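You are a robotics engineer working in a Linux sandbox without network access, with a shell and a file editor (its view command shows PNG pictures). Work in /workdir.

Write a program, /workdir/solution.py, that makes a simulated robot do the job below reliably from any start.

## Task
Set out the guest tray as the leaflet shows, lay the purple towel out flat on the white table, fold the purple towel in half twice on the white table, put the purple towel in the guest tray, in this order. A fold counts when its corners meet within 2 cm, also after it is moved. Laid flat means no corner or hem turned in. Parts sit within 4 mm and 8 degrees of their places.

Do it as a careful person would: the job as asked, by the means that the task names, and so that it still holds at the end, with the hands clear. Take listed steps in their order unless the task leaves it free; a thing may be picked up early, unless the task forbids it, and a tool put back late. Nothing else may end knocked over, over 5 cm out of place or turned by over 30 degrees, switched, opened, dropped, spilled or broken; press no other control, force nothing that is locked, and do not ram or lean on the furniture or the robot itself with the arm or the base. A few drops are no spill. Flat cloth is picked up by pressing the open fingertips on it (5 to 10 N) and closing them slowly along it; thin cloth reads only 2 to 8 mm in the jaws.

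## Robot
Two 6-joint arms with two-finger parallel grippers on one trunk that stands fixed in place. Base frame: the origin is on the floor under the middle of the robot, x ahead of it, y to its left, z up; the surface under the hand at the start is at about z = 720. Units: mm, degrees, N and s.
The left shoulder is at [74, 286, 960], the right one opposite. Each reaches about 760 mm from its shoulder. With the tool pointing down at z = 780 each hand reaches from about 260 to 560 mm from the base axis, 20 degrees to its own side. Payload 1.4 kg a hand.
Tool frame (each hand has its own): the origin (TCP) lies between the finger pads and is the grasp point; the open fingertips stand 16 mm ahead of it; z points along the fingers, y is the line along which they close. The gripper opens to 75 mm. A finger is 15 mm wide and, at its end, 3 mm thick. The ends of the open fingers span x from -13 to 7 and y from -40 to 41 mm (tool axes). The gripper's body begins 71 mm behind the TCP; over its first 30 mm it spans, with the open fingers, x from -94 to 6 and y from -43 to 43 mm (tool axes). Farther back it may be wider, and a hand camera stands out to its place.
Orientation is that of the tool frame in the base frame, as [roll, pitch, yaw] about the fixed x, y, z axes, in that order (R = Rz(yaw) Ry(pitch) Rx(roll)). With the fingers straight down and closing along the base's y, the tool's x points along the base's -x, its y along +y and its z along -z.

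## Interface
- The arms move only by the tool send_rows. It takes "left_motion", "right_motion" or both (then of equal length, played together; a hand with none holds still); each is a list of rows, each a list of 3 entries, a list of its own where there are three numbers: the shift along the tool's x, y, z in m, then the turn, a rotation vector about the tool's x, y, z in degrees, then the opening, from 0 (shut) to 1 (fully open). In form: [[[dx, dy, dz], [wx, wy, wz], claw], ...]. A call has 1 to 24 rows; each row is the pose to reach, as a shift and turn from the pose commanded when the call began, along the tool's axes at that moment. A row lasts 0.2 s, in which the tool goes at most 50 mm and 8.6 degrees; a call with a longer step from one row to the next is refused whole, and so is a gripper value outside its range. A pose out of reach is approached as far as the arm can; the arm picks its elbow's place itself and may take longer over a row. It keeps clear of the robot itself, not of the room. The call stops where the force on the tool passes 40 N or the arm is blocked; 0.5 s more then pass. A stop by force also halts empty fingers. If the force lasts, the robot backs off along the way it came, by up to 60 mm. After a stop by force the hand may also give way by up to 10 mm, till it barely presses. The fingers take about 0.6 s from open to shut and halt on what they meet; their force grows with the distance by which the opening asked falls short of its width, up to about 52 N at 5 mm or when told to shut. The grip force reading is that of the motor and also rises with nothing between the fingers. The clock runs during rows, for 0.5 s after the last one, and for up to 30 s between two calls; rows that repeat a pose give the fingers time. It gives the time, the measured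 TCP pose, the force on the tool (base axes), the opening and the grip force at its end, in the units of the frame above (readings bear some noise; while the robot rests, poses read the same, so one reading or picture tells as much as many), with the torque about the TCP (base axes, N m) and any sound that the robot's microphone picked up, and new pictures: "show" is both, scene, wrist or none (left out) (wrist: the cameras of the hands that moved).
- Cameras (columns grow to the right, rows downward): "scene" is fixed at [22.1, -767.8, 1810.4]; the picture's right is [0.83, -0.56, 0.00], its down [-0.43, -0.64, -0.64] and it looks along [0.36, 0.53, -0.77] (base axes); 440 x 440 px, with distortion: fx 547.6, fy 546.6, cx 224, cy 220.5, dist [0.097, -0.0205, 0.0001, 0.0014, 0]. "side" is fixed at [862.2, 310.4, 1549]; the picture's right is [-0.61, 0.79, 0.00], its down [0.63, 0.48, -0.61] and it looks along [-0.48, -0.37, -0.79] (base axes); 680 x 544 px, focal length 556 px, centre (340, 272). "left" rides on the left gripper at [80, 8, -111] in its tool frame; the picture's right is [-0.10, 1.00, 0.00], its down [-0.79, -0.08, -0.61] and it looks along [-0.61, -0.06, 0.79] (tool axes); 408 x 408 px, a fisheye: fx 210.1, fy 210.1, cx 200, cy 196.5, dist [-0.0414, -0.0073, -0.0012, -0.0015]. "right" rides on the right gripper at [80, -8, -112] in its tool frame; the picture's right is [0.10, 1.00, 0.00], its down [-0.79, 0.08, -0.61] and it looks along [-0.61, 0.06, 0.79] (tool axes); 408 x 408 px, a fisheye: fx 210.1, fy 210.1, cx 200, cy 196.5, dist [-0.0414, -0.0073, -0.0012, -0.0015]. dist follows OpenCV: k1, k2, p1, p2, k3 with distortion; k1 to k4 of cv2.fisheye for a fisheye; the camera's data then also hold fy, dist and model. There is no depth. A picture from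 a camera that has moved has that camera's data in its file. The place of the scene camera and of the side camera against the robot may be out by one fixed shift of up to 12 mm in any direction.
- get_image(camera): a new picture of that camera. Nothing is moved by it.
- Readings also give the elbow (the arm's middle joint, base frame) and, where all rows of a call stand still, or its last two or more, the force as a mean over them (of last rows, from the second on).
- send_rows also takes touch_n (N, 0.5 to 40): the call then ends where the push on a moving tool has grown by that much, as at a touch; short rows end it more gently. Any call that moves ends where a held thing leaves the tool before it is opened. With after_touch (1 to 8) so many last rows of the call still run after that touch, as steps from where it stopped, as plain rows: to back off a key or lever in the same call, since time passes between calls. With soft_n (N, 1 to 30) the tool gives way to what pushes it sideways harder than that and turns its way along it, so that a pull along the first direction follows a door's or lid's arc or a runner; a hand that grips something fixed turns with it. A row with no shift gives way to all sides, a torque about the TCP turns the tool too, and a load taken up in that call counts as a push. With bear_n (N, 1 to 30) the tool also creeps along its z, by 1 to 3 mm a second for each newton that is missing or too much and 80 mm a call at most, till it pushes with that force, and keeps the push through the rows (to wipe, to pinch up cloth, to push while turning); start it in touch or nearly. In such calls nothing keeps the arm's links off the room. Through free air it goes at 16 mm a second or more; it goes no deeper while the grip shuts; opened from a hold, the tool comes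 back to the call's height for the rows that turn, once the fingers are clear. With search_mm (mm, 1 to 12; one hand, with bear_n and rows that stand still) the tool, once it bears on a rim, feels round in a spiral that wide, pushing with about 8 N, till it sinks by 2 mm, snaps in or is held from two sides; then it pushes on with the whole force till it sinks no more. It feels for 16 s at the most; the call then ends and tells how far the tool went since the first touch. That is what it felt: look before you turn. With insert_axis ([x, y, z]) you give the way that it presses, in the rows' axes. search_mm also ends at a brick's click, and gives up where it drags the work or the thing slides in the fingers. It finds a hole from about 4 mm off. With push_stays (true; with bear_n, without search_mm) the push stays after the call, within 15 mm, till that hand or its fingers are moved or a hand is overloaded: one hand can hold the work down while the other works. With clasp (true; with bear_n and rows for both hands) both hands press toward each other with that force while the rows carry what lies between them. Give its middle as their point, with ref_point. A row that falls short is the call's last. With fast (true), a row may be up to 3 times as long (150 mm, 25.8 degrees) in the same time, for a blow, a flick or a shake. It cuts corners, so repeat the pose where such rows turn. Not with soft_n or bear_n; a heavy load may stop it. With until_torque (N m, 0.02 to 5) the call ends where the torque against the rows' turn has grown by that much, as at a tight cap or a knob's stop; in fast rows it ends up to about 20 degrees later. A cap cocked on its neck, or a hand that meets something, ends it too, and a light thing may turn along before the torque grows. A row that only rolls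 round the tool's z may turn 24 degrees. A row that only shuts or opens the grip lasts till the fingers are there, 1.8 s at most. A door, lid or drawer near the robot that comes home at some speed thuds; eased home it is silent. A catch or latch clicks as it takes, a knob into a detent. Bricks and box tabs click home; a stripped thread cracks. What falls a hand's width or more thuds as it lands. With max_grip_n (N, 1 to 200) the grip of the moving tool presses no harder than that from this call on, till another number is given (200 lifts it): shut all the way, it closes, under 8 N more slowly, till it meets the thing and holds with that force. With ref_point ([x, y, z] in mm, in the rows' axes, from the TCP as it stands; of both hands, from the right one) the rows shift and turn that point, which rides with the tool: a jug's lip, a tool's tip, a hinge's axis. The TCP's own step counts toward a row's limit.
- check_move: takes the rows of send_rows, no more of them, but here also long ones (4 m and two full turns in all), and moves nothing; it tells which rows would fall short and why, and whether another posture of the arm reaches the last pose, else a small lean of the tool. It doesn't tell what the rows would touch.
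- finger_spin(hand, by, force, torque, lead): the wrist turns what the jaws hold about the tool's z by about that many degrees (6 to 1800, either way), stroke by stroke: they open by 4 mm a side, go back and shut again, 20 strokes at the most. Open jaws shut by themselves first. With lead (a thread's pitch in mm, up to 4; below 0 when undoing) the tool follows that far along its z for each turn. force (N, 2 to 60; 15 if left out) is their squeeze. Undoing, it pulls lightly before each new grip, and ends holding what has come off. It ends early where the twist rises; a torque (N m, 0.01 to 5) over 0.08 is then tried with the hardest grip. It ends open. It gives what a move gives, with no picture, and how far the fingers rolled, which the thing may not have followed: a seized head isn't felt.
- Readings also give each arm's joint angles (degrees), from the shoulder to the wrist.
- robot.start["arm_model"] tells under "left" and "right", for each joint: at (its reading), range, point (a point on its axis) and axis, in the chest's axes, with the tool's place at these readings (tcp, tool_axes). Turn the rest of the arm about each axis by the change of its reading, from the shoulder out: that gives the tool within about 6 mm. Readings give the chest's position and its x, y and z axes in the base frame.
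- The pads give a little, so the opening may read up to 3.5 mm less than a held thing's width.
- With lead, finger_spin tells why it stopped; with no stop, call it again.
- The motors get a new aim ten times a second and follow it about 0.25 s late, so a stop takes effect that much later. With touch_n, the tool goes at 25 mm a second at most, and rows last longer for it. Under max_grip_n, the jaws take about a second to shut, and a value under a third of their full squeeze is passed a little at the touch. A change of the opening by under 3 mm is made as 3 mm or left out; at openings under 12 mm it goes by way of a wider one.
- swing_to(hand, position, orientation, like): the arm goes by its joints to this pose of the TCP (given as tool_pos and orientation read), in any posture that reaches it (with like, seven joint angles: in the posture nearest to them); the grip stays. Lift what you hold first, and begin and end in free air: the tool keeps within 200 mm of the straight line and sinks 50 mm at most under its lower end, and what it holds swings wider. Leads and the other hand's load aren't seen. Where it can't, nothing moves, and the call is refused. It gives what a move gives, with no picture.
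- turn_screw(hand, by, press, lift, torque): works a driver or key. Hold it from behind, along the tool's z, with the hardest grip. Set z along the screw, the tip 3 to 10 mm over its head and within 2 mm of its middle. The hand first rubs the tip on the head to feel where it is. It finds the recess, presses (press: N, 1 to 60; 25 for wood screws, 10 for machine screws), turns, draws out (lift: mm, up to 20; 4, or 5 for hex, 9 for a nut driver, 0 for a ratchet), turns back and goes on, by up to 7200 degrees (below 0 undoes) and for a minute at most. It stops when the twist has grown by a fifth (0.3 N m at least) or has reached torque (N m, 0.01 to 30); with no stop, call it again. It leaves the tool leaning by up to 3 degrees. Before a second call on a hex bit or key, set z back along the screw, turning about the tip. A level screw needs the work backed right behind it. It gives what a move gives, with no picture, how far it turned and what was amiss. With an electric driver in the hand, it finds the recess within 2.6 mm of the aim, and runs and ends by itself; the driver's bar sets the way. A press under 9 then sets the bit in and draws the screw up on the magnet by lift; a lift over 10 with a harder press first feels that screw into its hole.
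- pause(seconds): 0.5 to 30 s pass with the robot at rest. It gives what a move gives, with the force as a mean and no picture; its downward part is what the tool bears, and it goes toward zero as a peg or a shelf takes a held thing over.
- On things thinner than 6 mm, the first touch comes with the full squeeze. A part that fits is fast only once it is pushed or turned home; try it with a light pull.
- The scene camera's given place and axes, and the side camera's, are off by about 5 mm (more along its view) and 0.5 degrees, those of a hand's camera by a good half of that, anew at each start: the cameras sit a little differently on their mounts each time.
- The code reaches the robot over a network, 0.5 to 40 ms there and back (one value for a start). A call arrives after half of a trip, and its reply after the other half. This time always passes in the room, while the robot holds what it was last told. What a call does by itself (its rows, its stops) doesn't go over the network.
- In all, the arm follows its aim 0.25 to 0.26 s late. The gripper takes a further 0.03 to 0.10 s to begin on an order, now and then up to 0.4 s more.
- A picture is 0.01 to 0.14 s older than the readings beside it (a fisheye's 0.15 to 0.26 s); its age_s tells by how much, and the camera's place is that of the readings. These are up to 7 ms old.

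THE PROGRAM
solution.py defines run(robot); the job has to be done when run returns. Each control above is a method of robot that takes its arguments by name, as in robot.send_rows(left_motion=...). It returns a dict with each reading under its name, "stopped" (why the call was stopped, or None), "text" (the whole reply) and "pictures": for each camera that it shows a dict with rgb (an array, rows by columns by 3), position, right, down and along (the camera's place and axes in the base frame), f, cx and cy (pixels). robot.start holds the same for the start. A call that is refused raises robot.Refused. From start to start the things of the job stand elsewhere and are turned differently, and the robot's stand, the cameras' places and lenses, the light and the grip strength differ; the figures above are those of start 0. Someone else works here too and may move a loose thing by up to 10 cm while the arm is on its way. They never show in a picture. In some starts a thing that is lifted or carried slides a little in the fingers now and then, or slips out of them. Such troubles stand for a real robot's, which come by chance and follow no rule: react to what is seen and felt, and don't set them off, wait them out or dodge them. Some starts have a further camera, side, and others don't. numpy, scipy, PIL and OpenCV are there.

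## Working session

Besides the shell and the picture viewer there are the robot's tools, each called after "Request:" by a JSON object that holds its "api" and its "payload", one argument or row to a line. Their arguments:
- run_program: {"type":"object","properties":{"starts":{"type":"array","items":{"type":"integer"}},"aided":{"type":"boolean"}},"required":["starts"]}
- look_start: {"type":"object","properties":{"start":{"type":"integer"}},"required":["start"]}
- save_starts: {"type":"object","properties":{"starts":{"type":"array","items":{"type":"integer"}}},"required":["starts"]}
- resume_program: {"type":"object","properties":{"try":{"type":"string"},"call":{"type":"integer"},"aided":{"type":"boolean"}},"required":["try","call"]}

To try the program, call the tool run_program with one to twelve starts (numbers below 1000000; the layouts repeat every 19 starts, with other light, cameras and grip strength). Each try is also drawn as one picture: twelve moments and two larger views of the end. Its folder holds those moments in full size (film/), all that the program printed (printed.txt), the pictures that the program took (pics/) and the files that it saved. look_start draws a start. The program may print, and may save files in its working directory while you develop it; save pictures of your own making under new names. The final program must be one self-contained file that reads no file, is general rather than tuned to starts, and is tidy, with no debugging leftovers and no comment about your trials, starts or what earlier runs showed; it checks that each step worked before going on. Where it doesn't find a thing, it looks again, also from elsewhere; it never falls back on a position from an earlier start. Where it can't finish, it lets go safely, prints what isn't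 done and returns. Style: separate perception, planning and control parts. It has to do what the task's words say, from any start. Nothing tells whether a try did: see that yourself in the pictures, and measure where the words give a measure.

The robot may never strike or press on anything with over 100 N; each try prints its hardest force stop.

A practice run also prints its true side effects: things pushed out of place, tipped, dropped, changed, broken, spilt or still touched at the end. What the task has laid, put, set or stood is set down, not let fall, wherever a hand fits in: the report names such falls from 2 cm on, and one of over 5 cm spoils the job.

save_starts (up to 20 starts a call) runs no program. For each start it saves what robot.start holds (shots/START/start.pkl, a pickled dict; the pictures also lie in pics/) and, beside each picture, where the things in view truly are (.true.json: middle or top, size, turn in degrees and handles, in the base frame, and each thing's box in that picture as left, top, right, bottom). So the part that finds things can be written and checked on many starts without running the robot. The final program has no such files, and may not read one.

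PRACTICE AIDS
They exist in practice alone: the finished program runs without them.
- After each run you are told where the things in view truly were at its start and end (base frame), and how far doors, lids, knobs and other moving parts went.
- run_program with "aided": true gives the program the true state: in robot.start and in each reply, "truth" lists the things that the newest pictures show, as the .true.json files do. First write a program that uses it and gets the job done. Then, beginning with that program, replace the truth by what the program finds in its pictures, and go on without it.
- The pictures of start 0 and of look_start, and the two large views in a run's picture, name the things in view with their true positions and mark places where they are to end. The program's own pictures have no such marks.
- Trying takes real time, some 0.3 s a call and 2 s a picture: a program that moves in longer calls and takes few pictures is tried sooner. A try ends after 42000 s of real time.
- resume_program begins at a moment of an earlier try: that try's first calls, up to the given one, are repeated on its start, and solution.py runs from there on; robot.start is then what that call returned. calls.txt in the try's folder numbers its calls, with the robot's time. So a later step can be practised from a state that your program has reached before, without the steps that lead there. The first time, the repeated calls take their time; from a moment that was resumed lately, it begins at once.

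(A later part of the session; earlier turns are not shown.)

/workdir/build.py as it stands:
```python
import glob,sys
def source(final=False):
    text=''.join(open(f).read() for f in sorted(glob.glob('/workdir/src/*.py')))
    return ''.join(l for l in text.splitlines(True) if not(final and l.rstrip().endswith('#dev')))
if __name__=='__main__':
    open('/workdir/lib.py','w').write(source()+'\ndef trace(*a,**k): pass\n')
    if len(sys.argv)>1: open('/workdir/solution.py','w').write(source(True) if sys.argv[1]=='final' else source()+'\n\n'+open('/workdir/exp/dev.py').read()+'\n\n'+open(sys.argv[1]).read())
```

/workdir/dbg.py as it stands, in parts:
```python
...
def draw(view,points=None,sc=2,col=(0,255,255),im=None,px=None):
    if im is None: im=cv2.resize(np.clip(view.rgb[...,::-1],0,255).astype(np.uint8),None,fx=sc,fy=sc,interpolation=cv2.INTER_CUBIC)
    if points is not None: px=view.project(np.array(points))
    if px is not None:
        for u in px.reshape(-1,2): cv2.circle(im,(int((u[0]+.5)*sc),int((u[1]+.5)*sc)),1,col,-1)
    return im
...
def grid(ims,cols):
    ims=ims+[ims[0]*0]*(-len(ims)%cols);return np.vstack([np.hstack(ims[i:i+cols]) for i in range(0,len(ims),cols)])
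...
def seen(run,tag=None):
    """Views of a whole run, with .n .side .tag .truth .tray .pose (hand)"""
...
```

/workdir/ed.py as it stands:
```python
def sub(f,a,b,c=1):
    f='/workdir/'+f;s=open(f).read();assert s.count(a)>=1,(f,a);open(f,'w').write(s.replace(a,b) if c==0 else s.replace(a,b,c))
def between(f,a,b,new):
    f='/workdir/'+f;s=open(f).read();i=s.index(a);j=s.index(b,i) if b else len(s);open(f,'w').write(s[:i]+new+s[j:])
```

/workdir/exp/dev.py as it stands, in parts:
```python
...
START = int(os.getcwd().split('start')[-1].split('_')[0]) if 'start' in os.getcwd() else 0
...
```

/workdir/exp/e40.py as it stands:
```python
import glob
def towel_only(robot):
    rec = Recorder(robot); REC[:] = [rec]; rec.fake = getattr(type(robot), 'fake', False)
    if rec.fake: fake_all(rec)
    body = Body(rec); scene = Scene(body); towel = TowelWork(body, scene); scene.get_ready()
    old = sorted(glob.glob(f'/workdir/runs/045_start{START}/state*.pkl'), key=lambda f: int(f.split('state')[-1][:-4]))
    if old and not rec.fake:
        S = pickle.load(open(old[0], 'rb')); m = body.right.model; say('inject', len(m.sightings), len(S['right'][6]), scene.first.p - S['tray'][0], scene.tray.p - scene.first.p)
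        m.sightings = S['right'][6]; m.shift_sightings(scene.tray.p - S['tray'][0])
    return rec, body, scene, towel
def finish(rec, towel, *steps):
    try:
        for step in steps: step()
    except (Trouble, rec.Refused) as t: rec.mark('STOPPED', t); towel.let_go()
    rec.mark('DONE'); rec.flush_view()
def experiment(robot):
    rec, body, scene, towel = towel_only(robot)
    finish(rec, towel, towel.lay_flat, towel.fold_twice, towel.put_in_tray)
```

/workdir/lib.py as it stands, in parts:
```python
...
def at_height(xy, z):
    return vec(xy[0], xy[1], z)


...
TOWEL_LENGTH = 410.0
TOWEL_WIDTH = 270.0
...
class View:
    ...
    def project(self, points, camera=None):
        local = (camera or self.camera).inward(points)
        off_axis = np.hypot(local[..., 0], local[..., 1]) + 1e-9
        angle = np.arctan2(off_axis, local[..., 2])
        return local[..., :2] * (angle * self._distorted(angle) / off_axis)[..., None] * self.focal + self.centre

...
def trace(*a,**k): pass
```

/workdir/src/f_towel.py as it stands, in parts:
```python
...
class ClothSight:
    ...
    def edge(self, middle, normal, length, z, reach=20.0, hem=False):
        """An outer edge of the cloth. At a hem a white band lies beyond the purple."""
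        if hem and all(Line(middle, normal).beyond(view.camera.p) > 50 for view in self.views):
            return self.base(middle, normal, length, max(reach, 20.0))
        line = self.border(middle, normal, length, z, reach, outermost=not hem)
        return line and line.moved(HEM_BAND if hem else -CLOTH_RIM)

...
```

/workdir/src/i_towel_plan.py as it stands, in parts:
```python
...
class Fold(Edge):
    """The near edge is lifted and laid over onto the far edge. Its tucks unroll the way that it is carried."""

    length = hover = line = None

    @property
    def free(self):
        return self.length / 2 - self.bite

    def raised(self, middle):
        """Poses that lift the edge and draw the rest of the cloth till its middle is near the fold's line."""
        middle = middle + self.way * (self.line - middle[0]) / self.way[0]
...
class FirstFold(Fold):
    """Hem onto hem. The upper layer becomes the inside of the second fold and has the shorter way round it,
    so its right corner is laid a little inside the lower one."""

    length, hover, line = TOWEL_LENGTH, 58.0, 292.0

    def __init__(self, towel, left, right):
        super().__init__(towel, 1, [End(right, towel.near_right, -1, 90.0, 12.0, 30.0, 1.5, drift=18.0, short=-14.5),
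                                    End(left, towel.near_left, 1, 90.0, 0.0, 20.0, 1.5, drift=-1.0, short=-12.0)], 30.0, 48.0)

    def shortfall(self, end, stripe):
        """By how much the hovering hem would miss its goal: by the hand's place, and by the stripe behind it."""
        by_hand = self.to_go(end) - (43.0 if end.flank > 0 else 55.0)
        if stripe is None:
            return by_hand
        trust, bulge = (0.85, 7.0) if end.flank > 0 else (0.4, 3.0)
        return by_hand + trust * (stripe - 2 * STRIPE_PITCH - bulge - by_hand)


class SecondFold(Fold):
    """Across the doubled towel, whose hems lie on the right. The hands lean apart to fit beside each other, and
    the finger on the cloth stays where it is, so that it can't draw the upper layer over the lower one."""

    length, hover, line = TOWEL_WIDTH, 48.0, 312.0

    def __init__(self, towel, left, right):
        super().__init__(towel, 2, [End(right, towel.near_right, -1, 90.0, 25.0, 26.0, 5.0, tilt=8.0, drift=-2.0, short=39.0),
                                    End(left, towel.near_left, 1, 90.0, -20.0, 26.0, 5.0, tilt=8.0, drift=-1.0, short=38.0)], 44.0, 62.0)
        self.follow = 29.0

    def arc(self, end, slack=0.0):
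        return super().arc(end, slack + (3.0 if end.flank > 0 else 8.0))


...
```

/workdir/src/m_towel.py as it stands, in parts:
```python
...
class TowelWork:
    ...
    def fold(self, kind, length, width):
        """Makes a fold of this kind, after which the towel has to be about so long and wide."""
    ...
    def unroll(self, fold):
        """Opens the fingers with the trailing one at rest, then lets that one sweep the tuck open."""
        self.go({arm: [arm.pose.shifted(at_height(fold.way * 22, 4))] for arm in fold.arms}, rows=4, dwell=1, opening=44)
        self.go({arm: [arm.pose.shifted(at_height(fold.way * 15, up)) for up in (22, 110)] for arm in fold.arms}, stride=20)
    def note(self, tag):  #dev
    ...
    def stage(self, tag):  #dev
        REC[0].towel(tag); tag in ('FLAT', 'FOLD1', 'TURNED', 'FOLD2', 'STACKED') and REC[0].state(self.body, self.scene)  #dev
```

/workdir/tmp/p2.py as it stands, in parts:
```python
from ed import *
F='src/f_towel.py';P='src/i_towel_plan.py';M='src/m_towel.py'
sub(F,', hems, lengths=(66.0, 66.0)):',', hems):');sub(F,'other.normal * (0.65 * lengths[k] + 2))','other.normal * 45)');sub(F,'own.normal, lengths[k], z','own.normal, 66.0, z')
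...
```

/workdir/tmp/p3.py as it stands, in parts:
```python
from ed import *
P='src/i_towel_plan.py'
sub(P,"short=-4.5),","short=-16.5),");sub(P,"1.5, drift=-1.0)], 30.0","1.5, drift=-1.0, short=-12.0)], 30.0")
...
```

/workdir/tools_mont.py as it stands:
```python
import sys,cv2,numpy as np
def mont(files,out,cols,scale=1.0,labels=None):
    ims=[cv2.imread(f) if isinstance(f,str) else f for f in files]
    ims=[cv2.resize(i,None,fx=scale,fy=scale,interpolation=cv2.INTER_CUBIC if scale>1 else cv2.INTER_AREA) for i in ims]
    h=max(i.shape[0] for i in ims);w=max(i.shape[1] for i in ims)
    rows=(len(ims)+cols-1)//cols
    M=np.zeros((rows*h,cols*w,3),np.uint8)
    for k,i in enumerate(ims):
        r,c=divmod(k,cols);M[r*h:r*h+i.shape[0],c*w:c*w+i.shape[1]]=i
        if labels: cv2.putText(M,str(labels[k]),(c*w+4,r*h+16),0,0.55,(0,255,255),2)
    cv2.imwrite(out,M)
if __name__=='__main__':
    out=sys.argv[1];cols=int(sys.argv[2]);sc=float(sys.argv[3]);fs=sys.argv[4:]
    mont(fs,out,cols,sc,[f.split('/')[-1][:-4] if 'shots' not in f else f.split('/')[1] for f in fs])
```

```bash
cd /workdir; python - <<'EOF'
from ed import *
sub('src/m_towel.py','at_height(fold.way * 15, up)','at_height(fold.way * fold.sweep, up)')
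sub('src/i_towel_plan.py','length = hover = line = None','length = hover = line = sweep = None')
sub('src/i_towel_plan.py','length, hover, line = TOWEL_LENGTH, 58.0, 292.0','length, hover, line, sweep = TOWEL_LENGTH, 58.0, 292.0, 15.0')
sub('src/i_towel_plan.py','length, hover, line = TOWEL_WIDTH, 48.0, 312.0','length, hover, line, sweep = TOWEL_WIDTH, 48.0, 312.0, 15.0')
EOF
python - <<'EOF'
s=open('/workdir/exp/e40.py').read().split('def experiment')[0]
s+='''
# bite, opening, tilt, follow, pace, inset
VAR = {'big': (54, 68, 6, 24, 5.5, 26), 'huge': (62, 75, 6, 27, 5.5, 26), 'bigin': (54, 68, 6, 24, 5.5, 36)}
def experiment(robot):
    rec, body, scene, towel = towel_only(robot); name = list(VAR)[START % 3]; init = SecondFold.__init__
    def setup(edge, *a):
        init(edge, *a); edge.bite, edge.opening, tilt, edge.follow, edge.pace, inset = VAR[name]; edge.sweep = 15 + (edge.bite - 44)
        for e in edge.ends: e.tilt = tilt; e.short = edge.bite - (5 if e.flank < 0 else 6)
        edge.ends[0].inset = inset; trace('VARIANT', name)
    SecondFold.__init__ = setup
    finish(rec, towel, towel.lay_flat, towel.fold_twice, lambda: towel.stage('FOLD2'))
'''
open('/workdir/exp/e42.py','w').write(s)
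EOF
python build.py exp/e42.py && NOPARTS=1 python dry.py 0 3 5 7 | grep -E "=====|CRASH|TROUBLE|STOPPED|DONE"
```

```text
===== 0
#118 t=160 w=13 DONE
===== 3
#118 t=164 w=17 DONE
===== 5
#131 t=179 w=17 DONE
===== 7
#130 t=179 w=17 DONE
```

Request:
{"api": "run_program", "payload": {
  "starts": [171,172,173,174,175,176,177,178,179,180,181,182],
  "aided": true
}}

```text
start 171: the program ran to its end; ended at 170 s after 115 calls; force stops 0; side effects: none; picture: runs/049_start171/film.png
truly, at the start (base frame, mm): small shampoo bottle middle [465.0, -385.0, 770.0], turned -83.0 degrees; small conditioner bottle middle [530.0, -315.0, 770.0], turned -84.0 degrees; small body wash bottle middle [530.0, -385.0, 770.0], turned -97.0 degrees; small lotion bottle middle [465.0, -315.0, 770.0], turned -97.0 degrees; china soap dish middle [375.0, -323.0, 736.0], turned -88.0 degrees; guest soap middle [290.0, -395.0, 739.0], turned -92.0 degrees; cotton pad jar middle [387.0, -403.0, 756.0], turned -90.0 degrees; wooden jar lid middle [278.0, -320.0, 737.0], turned -88.0 degrees; purple towel middle [584.0, 277.0, 733.0], its own corners [[713.0, 147.0, 727.0], [669.0, 414.0, 723.0], [427.0, 391.0, 725.0], [495.0, 143.0, 723.0]], 53% lying open; white table top [615.0, -260.0, 720.0], turned -90.0 degrees; guest tray top [405.0, -55.0, 734.0], turned -90.0 degrees; bamboo guest tray middle [405.0, -112.0, 741.0], turned -90.0 degrees; green work board middle [395.0, -190.0, 724.0], turned -90.0 degrees
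truly, at the end (base frame, mm): small shampoo bottle middle [465.0, -385.0, 770.0], turned -83.0 degrees; small conditioner bottle middle [530.0, -315.0, 770.0], turned -84.0 degrees; small body wash bottle middle [530.0, -385.0, 770.0], turned -97.0 degrees; small lotion bottle middle [465.0, -315.0, 770.0], turned -97.0 degrees; china soap dish middle [375.0, -323.0, 736.0], turned -88.0 degrees; guest soap middle [290.0, -395.0, 739.0], turned -92.0 degrees; cotton pad jar middle [387.0, -403.0, 756.0], turned -90.0 degrees; wooden jar lid middle [278.0, -320.0, 737.0], turned -88.0 degrees; purple towel middle [414.0, 214.0, 732.0], its own corners [[458.0, 110.0, 747.0], [474.0, 115.0, 723.0], [477.0, 114.0, 728.0], [480.0, 111.0, 738.0]], 28% lying open; white table top [615.0, -260.0, 720.0], turned -90.0 degrees; guest tray top [405.0, -55.0, 734.0], turned -90.0 degrees; bamboo guest tray middle [405.0, -112.0, 741.0], turned -90.0 degrees; green work board middle [395.0, -190.0, 724.0], turned -90.0 degrees

start 172: the program ran to its end; ended at 181 s after 124 calls; force stops 0; side effects: none; picture: runs/049_start172/film.png
truly, at the start (base frame, mm): small shampoo bottle middle [420.0, -409.0, 770.0], turned 45.0 degrees; small conditioner bottle middle [495.0, -301.0, 770.0], turned 177.0 degrees; small body wash bottle middle [480.0, -385.0, 770.0], turned -97.0 degrees; small lotion bottle middle [396.0, -299.0, 770.0], turned -4.0 degrees; china soap dish middle [325.0, -323.0, 736.0], turned -88.0 degrees; guest soap middle [240.0, -395.0, 739.0], turned -92.0 degrees; cotton pad jar middle [337.0, -403.0, 756.0], turned -90.0 degrees; wooden jar lid middle [228.0, -320.0, 737.0], turned -88.0 degrees; purple towel middle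 [547.0, 276.0, 733.0], its own corners [[581.0, 96.0, 727.0], [695.0, 342.0, 723.0], [482.0, 459.0, 725.0], [399.0, 215.0, 723.0]], 54% lying open; white table top [565.0, -260.0, 720.0], turned -90.0 degrees; guest tray top [355.0, -55.0, 734.0], turned -90.0 degrees; bamboo guest tray middle [355.0, -112.0, 741.0], turned -90.0 degrees; green work board middle [345.0, -190.0, 724.0], turned -90.0 degrees
truly, at the end (base frame, mm): small shampoo bottle middle [420.0, -409.0, 770.0], turned 45.0 degrees; small conditioner bottle middle [495.0, -301.0, 770.0], turned 177.0 degrees; small body wash bottle middle [480.0, -385.0, 770.0], turned -97.0 degrees; small lotion bottle middle [396.0, -299.0, 770.0], turned -4.0 degrees; china soap dish middle [325.0, -323.0, 736.0], turned -88.0 degrees; guest soap middle [240.0, -395.0, 739.0], turned -92.0 degrees; cotton pad jar middle [337.0, -403.0, 756.0], turned -90.0 degrees; wooden jar lid middle [228.0, -320.0, 737.0], turned -88.0 degrees; purple towel middle [438.0, 202.0, 732.0], its own corners [[484.0, 101.0, 746.0], [512.0, 111.0, 723.0], [512.0, 113.0, 729.0], [516.0, 109.0, 734.0]], 27% lying open; white table top [565.0, -260.0, 720.0], turned -90.0 degrees; guest tray top [355.0, -55.0, 734.0], turned -90.0 degrees; bamboo guest tray middle [355.0, -112.0, 741.0], turned -90.0 degrees; green work board middle [345.0, -190.0, 724.0], turned -90.0 degrees; guest tray leaflet middle [648.0, -135.0, 853.0], turned -89.0 degrees

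start 173: the program ran to its end; ended at 186 s after 125 calls; force stops 0; side effects: none; picture: runs/049_start173/film.png
truly, at the start (base frame, mm): small shampoo bottle middle [415.0, -435.0, 770.0], turned -83.0 degrees; small conditioner bottle middle [488.0, -356.0, 770.0], turned -94.0 degrees; small body wash bottle middle [480.0, -435.0, 770.0], turned -97.0 degrees; small lotion bottle middle [415.0, -365.0, 770.0], turned -97.0 degrees; china soap dish middle [325.0, -373.0, 736.0], turned -88.0 degrees; guest soap middle [240.0, -445.0, 739.0], turned -92.0 degrees; cotton pad jar middle [354.0, -460.0, 756.0], turned -68.0 degrees; wooden jar lid middle [228.0, -370.0, 737.0], turned -88.0 degrees; purple towel middle [569.0, 234.0, 733.0], its own corners [[618.0, 57.0, 727.0], [711.0, 312.0, 723.0], [489.0, 411.0, 725.0], [426.0, 160.0, 723.0]], 54% lying open; white table top [565.0, -310.0, 720.0], turned -90.0 degrees; guest tray top [355.0, -105.0, 734.0], turned -90.0 degrees; bamboo guest tray middle [355.0, -162.0, 741.0], turned -90.0 degrees; green work board middle [345.0, -240.0, 724.0], turned -90.0 degrees
truly, at the end (base frame, mm): small shampoo bottle middle [415.0, -435.0, 770.0], turned -83.0 degrees; small conditioner bottle middle [488.0, -356.0, 770.0], turned -94.0 degrees; small body wash bottle middle [480.0, -435.0, 770.0], turned -97.0 degrees; small lotion bottle middle [415.0, -365.0, 770.0], turned -97.0 degrees; china soap dish middle [325.0, -373.0, 736.0], turned -88.0 degrees; guest soap middle [240.0, -445.0, 739.0], turned -92.0 degrees; cotton pad jar middle [354.0, -460.0, 756.0], turned -68.0 degrees; wooden jar lid middle [228.0, -370.0, 737.0], turned -88.0 degrees; purple towel middle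 [420.0, 159.0, 733.0], its own corners [[483.0, 58.0, 746.0], [486.0, 61.0, 723.0], [487.0, 64.0, 729.0], [487.0, 62.0, 736.0]], 26% lying open; white table top [565.0, -310.0, 720.0], turned -90.0 degrees; guest tray top [355.0, -105.0, 734.0], turned -90.0 degrees; bamboo guest tray middle [355.0, -162.0, 741.0], turned -90.0 degrees; green work board middle [345.0, -240.0, 724.0], turned -90.0 degrees; guest tray leaflet middle [666.0, -341.0, 853.0], turned -91.0 degrees

start 174: the program ran to its end; ended at 166 s after 111 calls; force stops 0; side effects: none; picture: runs/049_start174/film.png
truly, at the start (base frame, mm): small shampoo bottle middle [415.0, -535.0, 770.0], turned -83.0 degrees; small conditioner bottle middle [472.0, -473.0, 770.0], turned -117.0 degrees; small body wash bottle middle [494.0, -548.0, 770.0], turned 58.0 degrees; small lotion bottle middle [415.0, -465.0, 770.0], turned -97.0 degrees; china soap dish middle [325.0, -473.0, 736.0], turned -88.0 degrees; guest soap middle [240.0, -545.0, 739.0], turned -92.0 degrees; cotton pad jar middle [308.0, -548.0, 756.0], turned 90.0 degrees; wooden jar lid middle [228.0, -470.0, 737.0], turned -88.0 degrees; purple towel middle [564.0, 101.0, 733.0], its own corners [[630.0, -70.0, 727.0], [697.0, 193.0, 723.0], [466.0, 270.0, 725.0], [429.0, 14.0, 723.0]], 54% lying open; white table top [565.0, -410.0, 720.0], turned -90.0 degrees; guest tray top [355.0, -205.0, 734.0], turned -90.0 degrees; green work board middle [345.0, -340.0, 724.0], turned -90.0 degrees; bamboo guest tray middle [355.0, -262.0, 741.0], turned -90.0 degrees; guest tray leaflet middle [680.0, -424.0, 853.0], turned -94.0 degrees
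truly, at the end (base frame, mm): small shampoo bottle middle [415.0, -535.0, 770.0], turned -83.0 degrees; small conditioner bottle middle [472.0, -473.0, 770.0], turned -117.0 degrees; small body wash bottle middle [494.0, -548.0, 770.0], turned 58.0 degrees; small lotion bottle middle [415.0, -465.0, 770.0], turned -97.0 degrees; china soap dish middle [325.0, -473.0, 736.0], turned -88.0 degrees; guest soap middle [240.0, -545.0, 739.0], turned -92.0 degrees; cotton pad jar middle [308.0, -548.0, 756.0], turned 90.0 degrees; wooden jar lid middle [228.0, -470.0, 737.0], turned -88.0 degrees; purple towel middle [400.0, 92.0, 732.0], its own corners [[454.0, -10.0, 753.0], [459.0, -7.0, 723.0], [462.0, -5.0, 728.0], [463.0, -7.0, 734.0]], 27% lying open; white table top [565.0, -410.0, 720.0], turned -90.0 degrees; guest tray top [355.0, -205.0, 734.0], turned -90.0 degrees; bamboo guest tray middle [355.0, -262.0, 741.0], turned -90.0 degrees; green work board middle [345.0, -340.0, 724.0], turned -90.0 degrees; guest tray leaflet middle [680.0, -424.0, 853.0], turned -94.0 degrees

start 175: the program ran to its end; ended at 186 s after 127 calls; force stops 0; side effects: none; picture: runs/049_start175/film.png
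truly, at the start (base frame, mm): small shampoo bottle middle [416.0, -413.0, 770.0], turned -79.0 degrees; small conditioner bottle middle [493.0, -369.0, 770.0], turned -118.0 degrees; small body wash bottle middle [480.0, -435.0, 770.0], turned -97.0 degrees; small lotion bottle middle [415.0, -365.0, 770.0], turned -97.0 degrees; china soap dish middle [325.0, -373.0, 736.0], turned -88.0 degrees; guest soap middle [240.0, -445.0, 739.0], turned -92.0 degrees; cotton pad jar middle [337.0, -453.0, 756.0], turned -90.0 degrees; wooden jar lid middle [228.0, -370.0, 737.0], turned -88.0 degrees; purple towel middle [539.0, 226.0, 733.0], its own corners [[567.0, 45.0, 727.0], [689.0, 288.0, 723.0], [479.0, 412.0, 725.0], [389.0, 170.0, 723.0]], 54% lying open; white table top [565.0, -310.0, 720.0], turned -90.0 degrees; guest tray top [355.0, -105.0, 734.0], turned -90.0 degrees; bamboo guest tray middle [355.0, -162.0, 741.0], turned -90.0 degrees; green work board middle [345.0, -240.0, 724.0], turned -90.0 degrees
truly, at the end (base frame, mm): small shampoo bottle middle [416.0, -413.0, 770.0], turned -79.0 degrees; small conditioner bottle middle [493.0, -369.0, 770.0], turned -118.0 degrees; small body wash bottle middle [480.0, -435.0, 770.0], turned -97.0 degrees; small lotion bottle middle [415.0, -365.0, 770.0], turned -97.0 degrees; china soap dish middle [325.0, -373.0, 736.0], turned -88.0 degrees; guest soap middle [240.0, -445.0, 739.0], turned -92.0 degrees; cotton pad jar middle [337.0, -453.0, 756.0], turned -90.0 degrees; wooden jar lid middle [228.0, -370.0, 737.0], turned -88.0 degrees; purple towel middle [412.0, 162.0, 732.0], its own corners [[462.0, 69.0, 748.0], [478.0, 67.0, 723.0], [479.0, 64.0, 728.0], [483.0, 68.0, 735.0]], 27% lying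 open; white table top [565.0, -310.0, 720.0], turned -90.0 degrees; guest tray top [355.0, -105.0, 734.0], turned -90.0 degrees; bamboo guest tray middle [355.0, -162.0, 741.0], turned -90.0 degrees; green work board middle [345.0, -240.0, 724.0], turned -90.0 degrees; guest tray leaflet middle [692.0, -209.0, 853.0], turned -85.0 degrees

start 176: the program ran to its end; ended at 187 s after 129 calls; force stops 0; side effects: none; picture: runs/049_start176/film.png
truly, at the start (base frame, mm): small shampoo bottle middle [412.0, -472.0, 770.0], turned -106.0 degrees; small conditioner bottle middle [480.0, -415.0, 770.0], turned -84.0 degrees; small body wash bottle middle [480.0, -485.0, 770.0], turned -97.0 degrees; small lotion bottle middle [415.0, -415.0, 770.0], turned -97.0 degrees; china soap dish middle [325.0, -423.0, 736.0], turned -88.0 degrees; guest soap middle [240.0, -495.0, 739.0], turned -92.0 degrees; cotton pad jar middle [337.0, -503.0, 756.0], turned -90.0 degrees; wooden jar lid middle [228.0, -420.0, 737.0], turned -88.0 degrees; purple towel middle [529.0, 171.0, 733.0], its own corners [[549.0, -11.0, 727.0], [681.0, 226.0, 723.0], [477.0, 358.0, 725.0], [376.0, 121.0, 723.0]], 54% lying open; white table top [565.0, -360.0, 720.0], turned -90.0 degrees; guest tray top [355.0, -155.0, 734.0], turned -90.0 degrees; bamboo guest tray middle [355.0, -212.0, 741.0], turned -90.0 degrees; green work board middle [345.0, -290.0, 724.0], turned -90.0 degrees
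truly, at the end (base frame, mm): small shampoo bottle middle [412.0, -472.0, 770.0], turned -106.0 degrees; small conditioner bottle middle [480.0, -415.0, 770.0], turned -84.0 degrees; small body wash bottle middle [480.0, -485.0, 770.0], turned -97.0 degrees; small lotion bottle middle [415.0, -415.0, 770.0], turned -97.0 degrees; china soap dish middle [325.0, -423.0, 736.0], turned -88.0 degrees; guest soap middle [240.0, -495.0, 739.0], turned -92.0 degrees; cotton pad jar middle [337.0, -503.0, 756.0], turned -90.0 degrees; wooden jar lid middle [228.0, -420.0, 737.0], turned -88.0 degrees; purple towel middle [412.0, 130.0, 733.0], its own corners [[477.0, 29.0, 745.0], [468.0, 29.0, 723.0], [466.0, 27.0, 728.0], [476.0, 30.0, 734.0]], 26% lying open; white table top [565.0, -360.0, 720.0], turned -90.0 degrees; guest tray top [355.0, -155.0, 734.0], turned -90.0 degrees; bamboo guest tray middle [355.0, -212.0, 741.0], turned -90.0 degrees; green work board middle [345.0, -290.0, 724.0], turned -90.0 degrees; guest tray leaflet middle [673.0, -268.0, 853.0], turned -99.0 degrees

start 177: the program ran to its end; ended at 184 s after 123 calls; force stops 0; side effects: none; picture: runs/049_start177/film.png
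truly, at the start (base frame, mm): small shampoo bottle middle [419.0, -410.0, 770.0], turned 89.0 degrees; small conditioner bottle middle [480.0, -365.0, 770.0], turned -84.0 degrees; small body wash bottle middle [480.0, -435.0, 770.0], turned -97.0 degrees; small lotion bottle middle [415.0, -365.0, 770.0], turned -97.0 degrees; china soap dish middle [325.0, -373.0, 736.0], turned -88.0 degrees; guest soap middle [240.0, -445.0, 739.0], turned -92.0 degrees; cotton pad jar middle [352.0, -469.0, 756.0], turned -22.0 degrees; wooden jar lid middle [228.0, -370.0, 737.0], turned -88.0 degrees; purple towel middle [524.0, 222.0, 733.0], its own corners [[579.0, 47.0, 727.0], [663.0, 305.0, 723.0], [438.0, 396.0, 725.0], [384.0, 144.0, 723.0]], 54% lying open; white table top [565.0, -310.0, 720.0], turned -90.0 degrees; guest tray top [355.0, -105.0, 734.0], turned -90.0 degrees; bamboo guest tray middle [355.0, -162.0, 741.0], turned -90.0 degrees; green work board middle [345.0, -240.0, 724.0], turned -90.0 degrees
truly, at the end (base frame, mm): small shampoo bottle middle [419.0, -410.0, 770.0], turned 89.0 degrees; small conditioner bottle middle [480.0, -365.0, 770.0], turned -84.0 degrees; small body wash bottle middle [480.0, -435.0, 770.0], turned -97.0 degrees; small lotion bottle middle [415.0, -365.0, 770.0], turned -97.0 degrees; china soap dish middle [325.0, -373.0, 736.0], turned -88.0 degrees; guest soap middle [240.0, -445.0, 739.0], turned -92.0 degrees; cotton pad jar middle [352.0, -469.0, 756.0], turned -22.0 degrees; wooden jar lid middle [228.0, -370.0, 737.0], turned -88.0 degrees; purple towel middle [409.0, 163.0, 732.0], its own corners [[456.0, 66.0, 750.0], [476.0, 65.0, 723.0], [476.0, 63.0, 729.0], [469.0, 66.0, 736.0]], 27% lying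 open; white table top [565.0, -310.0, 720.0], turned -90.0 degrees; guest tray top [355.0, -105.0, 734.0], turned -90.0 degrees; bamboo guest tray middle [355.0, -162.0, 741.0], turned -90.0 degrees; green work board middle [345.0, -240.0, 724.0], turned -90.0 degrees; guest tray leaflet middle [678.0, -303.0, 853.0], turned -97.0 degrees

start 178: the program ran to its end; ended at 224 s after 154 calls; force stops 0; side effects: none; picture: runs/049_start178/film.png
truly, at the start (base frame, mm): small shampoo bottle middle [402.0, -365.0, 770.0], turned -173.0 degrees; small conditioner bottle middle [480.0, -265.0, 770.0], turned -84.0 degrees; small body wash bottle middle [480.0, -335.0, 770.0], turned -97.0 degrees; small lotion bottle middle [415.0, -265.0, 770.0], turned -97.0 degrees; china soap dish middle [325.0, -273.0, 736.0], turned -88.0 degrees; guest soap middle [240.0, -345.0, 739.0], turned -92.0 degrees; cotton pad jar middle [337.0, -353.0, 756.0], turned -90.0 degrees; wooden jar lid middle [228.0, -270.0, 737.0], turned -88.0 degrees; purple towel middle [464.0, 329.0, 733.0], its own corners [[498.0, 149.0, 727.0], [612.0, 396.0, 723.0], [398.0, 512.0, 725.0], [316.0, 268.0, 723.0]], 54% lying open; white table top [565.0, -210.0, 720.0], turned -90.0 degrees; guest tray top [355.0, -5.0, 734.0], turned -90.0 degrees; bamboo guest tray middle [355.0, -62.0, 741.0], turned -90.0 degrees; green work board middle [345.0, -140.0, 724.0], turned -90.0 degrees
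truly, at the end (base frame, mm): small shampoo bottle middle [402.0, -365.0, 770.0], turned -173.0 degrees; small conditioner bottle middle [480.0, -265.0, 770.0], turned -84.0 degrees; small body wash bottle middle [480.0, -335.0, 770.0], turned -97.0 degrees; small lotion bottle middle [415.0, -265.0, 770.0], turned -97.0 degrees; china soap dish middle [325.0, -273.0, 736.0], turned -88.0 degrees; guest soap middle [240.0, -345.0, 739.0], turned -92.0 degrees; cotton pad jar middle [337.0, -353.0, 756.0], turned -90.0 degrees; wooden jar lid middle [228.0, -270.0, 737.0], turned -88.0 degrees; purple towel middle [421.0, 259.0, 732.0], its own corners [[476.0, 168.0, 749.0], [492.0, 165.0, 723.0], [491.0, 164.0, 729.0], [498.0, 168.0, 739.0]], 27% lying open; white table top [565.0, -210.0, 720.0], turned -90.0 degrees; guest tray top [355.0, -5.0, 734.0], turned -90.0 degrees; bamboo guest tray middle [355.0, -62.0, 741.0], turned -90.0 degrees; green work board middle [345.0, -140.0, 724.0], turned -90.0 degrees; guest tray leaflet middle [671.0, -221.0, 853.0], turned -104.0 degrees

start 179: the program ran to its end; ended at 182 s after 127 calls; force stops 0; side effects: none; picture: runs/049_start179/film.png
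truly, at the start (base frame, mm): small shampoo bottle middle [415.0, -435.0, 770.0], turned -83.0 degrees; small conditioner bottle middle [480.0, -365.0, 770.0], turned -84.0 degrees; small body wash bottle middle [480.0, -435.0, 770.0], turned -97.0 degrees; small lotion bottle middle [415.0, -365.0, 770.0], turned -97.0 degrees; china soap dish middle [325.0, -373.0, 736.0], turned -88.0 degrees; guest soap middle [266.0, -464.0, 739.0], turned 86.0 degrees; cotton pad jar middle [337.0, -453.0, 756.0], turned -90.0 degrees; wooden jar lid middle [228.0, -370.0, 737.0], turned -88.0 degrees; purple towel middle [510.0, 218.0, 733.0], its own corners [[566.0, 43.0, 727.0], [649.0, 301.0, 723.0], [423.0, 392.0, 725.0], [370.0, 139.0, 723.0]], 54% lying open; white table top [565.0, -310.0, 720.0], turned -90.0 degrees; guest tray top [355.0, -105.0, 734.0], turned -90.0 degrees; bamboo guest tray middle [355.0, -162.0, 741.0], turned -90.0 degrees; green work board middle [345.0, -240.0, 724.0], turned -90.0 degrees
truly, at the end (base frame, mm): small shampoo bottle middle [415.0, -435.0, 770.0], turned -83.0 degrees; small conditioner bottle middle [480.0, -365.0, 770.0], turned -84.0 degrees; small body wash bottle middle [480.0, -435.0, 770.0], turned -97.0 degrees; small lotion bottle middle [415.0, -365.0, 770.0], turned -97.0 degrees; china soap dish middle [325.0, -373.0, 736.0], turned -88.0 degrees; guest soap middle [266.0, -464.0, 739.0], turned 86.0 degrees; cotton pad jar middle [337.0, -453.0, 756.0], turned -90.0 degrees; wooden jar lid middle [228.0, -370.0, 737.0], turned -88.0 degrees; purple towel middle [421.0, 167.0, 732.0], its own corners [[473.0, 61.0, 747.0], [477.0, 67.0, 723.0], [478.0, 64.0, 728.0], [479.0, 65.0, 734.0]], 27% lying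 open; white table top [565.0, -310.0, 720.0], turned -90.0 degrees; guest tray top [355.0, -105.0, 734.0], turned -90.0 degrees; bamboo guest tray middle [355.0, -162.0, 741.0], turned -90.0 degrees; green work board middle [345.0, -240.0, 724.0], turned -90.0 degrees; guest tray leaflet middle [675.0, -307.0, 853.0], turned -103.0 degrees

start 180: the program ran to its end; ended at 181 s after 123 calls; force stops 0; side effects: none; picture: runs/049_start180/film.png
truly, at the start (base frame, mm): small shampoo bottle middle [515.0, -335.0, 770.0], turned -83.0 degrees; small conditioner bottle middle [580.0, -265.0, 770.0], turned -84.0 degrees; small body wash bottle middle [580.0, -335.0, 770.0], turned -97.0 degrees; small lotion bottle middle [515.0, -265.0, 770.0], turned -97.0 degrees; china soap dish middle [425.0, -273.0, 736.0], turned -88.0 degrees; guest soap middle [367.0, -366.0, 739.0], turned 102.0 degrees; cotton pad jar middle [437.0, -353.0, 756.0], turned -90.0 degrees; wooden jar lid middle [328.0, -270.0, 737.0], turned -88.0 degrees; purple towel middle [586.0, 359.0, 733.0], its own corners [[662.0, 192.0, 727.0], [714.0, 458.0, 723.0], [479.0, 522.0, 725.0], [456.0, 265.0, 723.0]], 54% lying open; white table top [665.0, -210.0, 720.0], turned -90.0 degrees; guest tray top [455.0, -5.0, 734.0], turned -90.0 degrees; bamboo guest tray middle [455.0, -62.0, 741.0], turned -90.0 degrees; green work board middle [445.0, -140.0, 724.0], turned -90.0 degrees
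truly, at the end (base frame, mm): small shampoo bottle middle [515.0, -335.0, 770.0], turned -83.0 degrees; small conditioner bottle middle [580.0, -265.0, 770.0], turned -84.0 degrees; small body wash bottle middle [580.0, -335.0, 770.0], turned -97.0 degrees; small lotion bottle middle [515.0, -265.0, 770.0], turned -97.0 degrees; china soap dish middle [425.0, -273.0, 736.0], turned -88.0 degrees; guest soap middle [367.0, -366.0, 739.0], turned 102.0 degrees; cotton pad jar middle [437.0, -353.0, 756.0], turned -90.0 degrees; wooden jar lid middle [328.0, -270.0, 737.0], turned -88.0 degrees; purple towel middle [421.0, 260.0, 732.0], its own corners [[470.0, 160.0, 749.0], [491.0, 165.0, 723.0], [490.0, 162.0, 728.0], [493.0, 163.0, 738.0]], 27% lying open; white table top [665.0, -210.0, 720.0], turned -90.0 degrees; guest tray top [455.0, -5.0, 734.0], turned -90.0 degrees; bamboo guest tray middle [455.0, -62.0, 741.0], turned -90.0 degrees; green work board middle [445.0, -140.0, 724.0], turned -90.0 degrees; guest tray leaflet middle [742.0, -105.0, 853.0], turned -89.0 degrees

start 181: the program ran to its end; ended at 177 s after 125 calls; force stops 0; side effects: none; picture: runs/049_start181/film.png
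truly, at the start (base frame, mm): small shampoo bottle middle [421.0, -505.0, 770.0], turned -33.0 degrees; small conditioner bottle middle [480.0, -415.0, 770.0], turned -84.0 degrees; small body wash bottle middle [480.0, -485.0, 770.0], turned -97.0 degrees; small lotion bottle middle [415.0, -415.0, 770.0], turned -97.0 degrees; china soap dish middle [325.0, -423.0, 736.0], turned -88.0 degrees; guest soap middle [240.0, -495.0, 739.0], turned -92.0 degrees; cotton pad jar middle [337.0, -503.0, 756.0], turned -90.0 degrees; wooden jar lid middle [228.0, -420.0, 737.0], turned -88.0 degrees; purple towel middle [490.0, 188.0, 733.0], its own corners [[517.0, 7.0, 727.0], [640.0, 249.0, 723.0], [431.0, 374.0, 725.0], [340.0, 132.0, 723.0]], 54% lying open; white table top [565.0, -360.0, 720.0], turned -90.0 degrees; guest tray top [355.0, -155.0, 734.0], turned -90.0 degrees; bamboo guest tray middle [355.0, -212.0, 741.0], turned -90.0 degrees; green work board middle [345.0, -290.0, 724.0], turned -90.0 degrees
truly, at the end (base frame, mm): small shampoo bottle middle [421.0, -505.0, 770.0], turned -33.0 degrees; small conditioner bottle middle [480.0, -415.0, 770.0], turned -84.0 degrees; small body wash bottle middle [480.0, -485.0, 770.0], turned -97.0 degrees; small lotion bottle middle [415.0, -415.0, 770.0], turned -97.0 degrees; china soap dish middle [325.0, -423.0, 736.0], turned -88.0 degrees; guest soap middle [240.0, -495.0, 739.0], turned -92.0 degrees; cotton pad jar middle [337.0, -503.0, 756.0], turned -90.0 degrees; wooden jar lid middle [228.0, -420.0, 737.0], turned -88.0 degrees; purple towel middle [407.0, 170.0, 732.0], its own corners [[455.0, 71.0, 749.0], [469.0, 68.0, 723.0], [469.0, 70.0, 729.0], [478.0, 73.0, 734.0]], 27% lying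 open; white table top [565.0, -360.0, 720.0], turned -90.0 degrees; guest tray top [355.0, -155.0, 734.0], turned -90.0 degrees; bamboo guest tray middle [355.0, -212.0, 741.0], turned -90.0 degrees; green work board middle [345.0, -290.0, 724.0], turned -90.0 degrees; guest tray leaflet middle [639.0, -300.0, 853.0], turned -88.0 degrees

start 182: the program ran to its end; ended at 196 s after 135 calls; force stops 0; side effects: none; picture: runs/049_start182/film.png
truly, at the start (base frame, mm): small shampoo bottle middle [427.0, -461.0, 770.0], turned 150.0 degrees; small conditioner bottle middle [480.0, -365.0, 770.0], turned -84.0 degrees; small body wash bottle middle [403.0, -410.0, 770.0], turned -3.0 degrees; small lotion bottle middle [415.0, -365.0, 770.0], turned -97.0 degrees; china soap dish middle [325.0, -373.0, 736.0], turned -88.0 degrees; guest soap middle [240.0, -445.0, 739.0], turned -92.0 degrees; cotton pad jar middle [337.0, -453.0, 756.0], turned -90.0 degrees; wooden jar lid middle [228.0, -370.0, 737.0], turned -88.0 degrees; purple towel middle [565.0, 237.0, 733.0], its own corners [[585.0, 55.0, 727.0], [717.0, 292.0, 723.0], [513.0, 424.0, 725.0], [412.0, 187.0, 723.0]], 54% lying open; white table top [565.0, -310.0, 720.0], turned -90.0 degrees; guest tray top [355.0, -105.0, 734.0], turned -90.0 degrees; bamboo guest tray middle [355.0, -162.0, 741.0], turned -90.0 degrees; green work board middle [345.0, -240.0, 724.0], turned -90.0 degrees; guest tray leaflet middle [652.0, -405.0, 853.0], turned -95.0 degrees
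truly, at the end (base frame, mm): small shampoo bottle middle [427.0, -461.0, 770.0], turned 150.0 degrees; small conditioner bottle middle [480.0, -365.0, 770.0], turned -84.0 degrees; small body wash bottle middle [403.0, -410.0, 770.0], turned -3.0 degrees; small lotion bottle middle [415.0, -365.0, 770.0], turned -97.0 degrees; china soap dish middle [325.0, -373.0, 736.0], turned -88.0 degrees; guest soap middle [240.0, -445.0, 739.0], turned -92.0 degrees; cotton pad jar middle [337.0, -453.0, 756.0], turned -90.0 degrees; wooden jar lid middle [228.0, -370.0, 737.0], turned -88.0 degrees; purple towel middle [400.0, 153.0, 732.0], its own corners [[438.0, 50.0, 746.0], [449.0, 45.0, 723.0], [449.0, 43.0, 728.0], [445.0, 45.0, 734.0]], 26% lying open; white table top [565.0, -310.0, 720.0], turned -90.0 degrees; guest tray top [355.0, -105.0, 734.0], turned -90.0 degrees; bamboo guest tray middle [355.0, -162.0, 741.0], turned -90.0 degrees; green work board middle [345.0, -240.0, 724.0], turned -90.0 degrees; guest tray leaflet middle [652.0, -405.0, 853.0], turned -95.0 degrees
```

```bash
cd /workdir; python t118.py 049 | awk '{n=$2%3; print (n==0?"big  ":(n==1?"huge ":"bigin")), $0}' | sort; python t45.py 049; cat t117.py
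```

```text
big   049 171 b 13 u  4 in 29 bite 49 z 731 F  9 w [7.1] c0 [21 10 -7] c3 [  7   6 -39] | c0 -16 c3   6 S 35 top 762
big   049 174 b 14 u -5 in 27 bite 47 z 730 F  9 w [7.8] c0 [ 21   7 -11] c3 [  5   1 -35] | c0  -5 c3   4 S 23 top 766
big   049 177 b 13 u -1 in 25 bite 46 z 729 F 10 w [7.7] c0 [19  6 -2] c3 [  7   1 -34] | c0 -20 c3  -7 S 26 top 760
big   049 180 b  7 u  2 in 23 bite 48 z 728 F 10 w [7.0] c0 [15  9 -9] c3 [  2   5 -40] | c0 -21 c3   2 S 30 top 763
bigin 049 173 b 16 u -3 in 33 bite 46 z 728 F 10 w [7.5] c0 [27 13 -8] c3 [ 10  -1 -39] | c0  -3 c3   1 S 20 top 765
bigin 049 176 b 17 u  1 in 33 bite 47 z 727 F 13 w [7.5] c0 [ 20   5 -16] c3 [ 10  -2 -42] | c0   9 c3   8 S 16 top 759
bigin 049 179 b 14 u -3 in 31 bite 46 z 727 F 13 w [7.6] c0 [26 13 -8] c3 [ 12   0 -37] | c0  -4 c3   2 S 20 top 763
bigin 049 182 b 16 u -1 in 34 bite 46 z 728 F 12 w [8.3] c0 [ 25  13 -10] c3 [ 15  -5 -41] | c0 -11 c3  -4 S 23 top 759
huge  049 172 b 14 u -0 in 22 bite 53 z 728 F 15 w [7.0] c0 [ 18   7 -10] c3 [  0   2 -40] | c0 -28 c3   4 S 46 top 763
huge  049 175 b 13 u -2 in 26 bite 49 z 730 F 12 w [6.9] c0 [ 14   4 -10] c3 [ -3   3 -37] | c0 -16 c3   5 S 34 top 762
huge  049 178 b 14 u  2 in 22 bite 51 z 726 F 13 w [7.0] c0 [  8   4 -12] c3 [ -7   4 -39] | c0 -16 c3   6 S 36 top 769
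huge  049 181 b 11 u  2 in 25 bite 54 z 726 F 14 w [7.0] c0 [ 19   7 -11] c3 [-10   3 -41] | c0 -14 c3   9 S 34 top 764
(u hemward, v outward, z) bottom to top
171 w3.7/3.1 1:[3,-2,5|4,14,12] w7.1/7.8 F[1,3,5|4,6,15|5,-16,24]=22
172 w8.6/3.0 1:[-1,-4,6|0,14,15] w7.0/8.3 F[-2,0,6|2,4,11|10,-28,23]=33
173 w4.1/3.1 1:[-1,-7,6|-3,16,13] w7.5/8.7 F[-3,1,6|-1,1,13|3,-3,23]=7
174 w7.8/2.8 1:[-1,-1,6|-5,15,13] w7.8/8.3 F[-2,3,5|0,4,11|3,-5,30]=9
175 w7.8/3.3 1:[6,-6,4|-3,13,13] w6.9/8.1 F[3,1,5|-1,5,12|-2,-16,25]=21
176 w6.1/2.9 1:[3,-6,5|2,18,14] w7.5/7.5 F[2,-2,5|-1,8,11|0,9,22]=11
177 w7.2/3.0 1:[2,-3,6|-1,13,15] w7.7/12.3 F[2,0,6|-1,-7,13|-1,-20,27]=20
178 w4.0/5.2 1:[3,-3,5|4,15,13] w7.0/8.4 F[1,-1,6|-3,6,16|-3,-16,26]=22
179 w4.0/3.2 1:[2,-2,5|-2,16,12] w7.6/7.6 F[3,1,5|2,2,11|6,-4,24]=7
180 w4.0/6.9 1:[3,-4,5|2,9,12] w7.0/7.5 F[3,-1,5|2,2,15|5,-21,26]=23
181 w3.8/4.8 1:[0,-5,6|3,11,14] w7.0/8.2 F[-2,0,6|-5,9,11|-3,-14,26]=23
182 w3.8/3.2 1:[3,-5,5|-1,16,14] w8.3/8.3 F[2,0,5|0,-4,11|-5,-11,23]=13
from dbg import *
import sys,re
ims=[]
for k in sys.argv[2:]:
    run=f'{sys.argv[1]}_start{k}';out=open(f'runs/{run}/out.txt').read()
    a=int(re.search(r'#(\d+) .*TOWEL TURNED',out)[1]);b=int(re.search(r'#(\d+) .*TOWEL FOLD2',out)[1]);c=int(re.search(r'#(\d+) .*TOWEL STACKED',out)[1])
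    A=seen(run);V=[v for v in A if a<v.n<=b];R=[v for v in V if v.side=='right']
    for v in R[-2:]:
        im=draw(v,sc=2)[200:640,190:630].copy();cv2.putText(im,f'{k} {v.n}',(5,20),0,.7,(0,255,255),2);ims.append(im)
    for v in (V[-1],[v for v in A if b<v.n<=c][0],[v for v in A if v.n<=c][-1]):
        C=np.array(v.truth['purple towel']['own_corners']);c0=np.array(v.truth['purple towel']['centre']);u=v.project(c0[None])[0].astype(int)
        im=draw(v,sc=3)
        for i,p in enumerate(v.project(C)): cv2.circle(im,tuple(((p+.5)*3).astype(int).tolist()),2,[(0,0,255),(0,255,255),(0,255,0),(255,255,0)][i],-1)
        im=np.pad(im,((300,300),(300,300),(0,0)))[u[1]*3+80:u[1]*3+520,u[0]*3+80:u[0]*3+520];ims.append(im)
cv2.imwrite('tmp/a.png',cv2.resize(np.clip(grid([cv2.resize(i,(440,440)) for i in ims],5)*1.25,0,255).astype(np.uint8),None,fx=.75,fy=.75,interpolation=cv2.INTER_AREA))
```

```bash
cd /workdir; cat > t123.py <<'EOF'
from dbg import *
import sys,re
ims=[]
for k in sys.argv[2:]:
    run=f'{sys.argv[1]}_start{k}';out=open(f'runs/{run}/out.txt').read()
    a=int(re.search(r'#(\d+) .*TOWEL TURNED',out)[1]);b=int(re.search(r'#(\d+) .*TOWEL FOLD2',out)[1])
    A=seen(run);V=[v for v in A if a<v.n<=b];R=[v for v in V if v.side=='right']
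    for v in R[-2:]:
        im=draw(v,sc=2)[200:640,190:630].copy();cv2.putText(im,f'{k} {v.n}',(5,20),0,.7,(0,255,255),2);ims.append(im)
    for v in V[-2:]:
        C=np.array(v.truth['purple towel']['own_corners']);c0=np.array(v.truth['purple towel']['centre']);u=v.project(c0[None])[0].astype(int)
        im=draw(v,sc=3)
        for i,p in enumerate(v.project(C)): cv2.circle(im,tuple(((p+.5)*3).astype(int).tolist()),2,[(0,0,255),(0,255,255),(0,255,0),(255,255,0)][i],-1)
        im=np.pad(im,((300,300),(300,300),(0,0)))[u[1]*3+80:u[1]*3+520,u[0]*3+80:u[0]*3+520];ims.append(im)
cv2.imwrite('tmp/a.png',cv2.resize(np.clip(grid([cv2.resize(i,(440,440)) for i in ims],4)*1.25,0,255).astype(np.uint8),None,fx=.75,fy=.75,interpolation=cv2.INTER_AREA))
EOF
python t123.py 049 171 172 173 176
```

```text
(no output)
```

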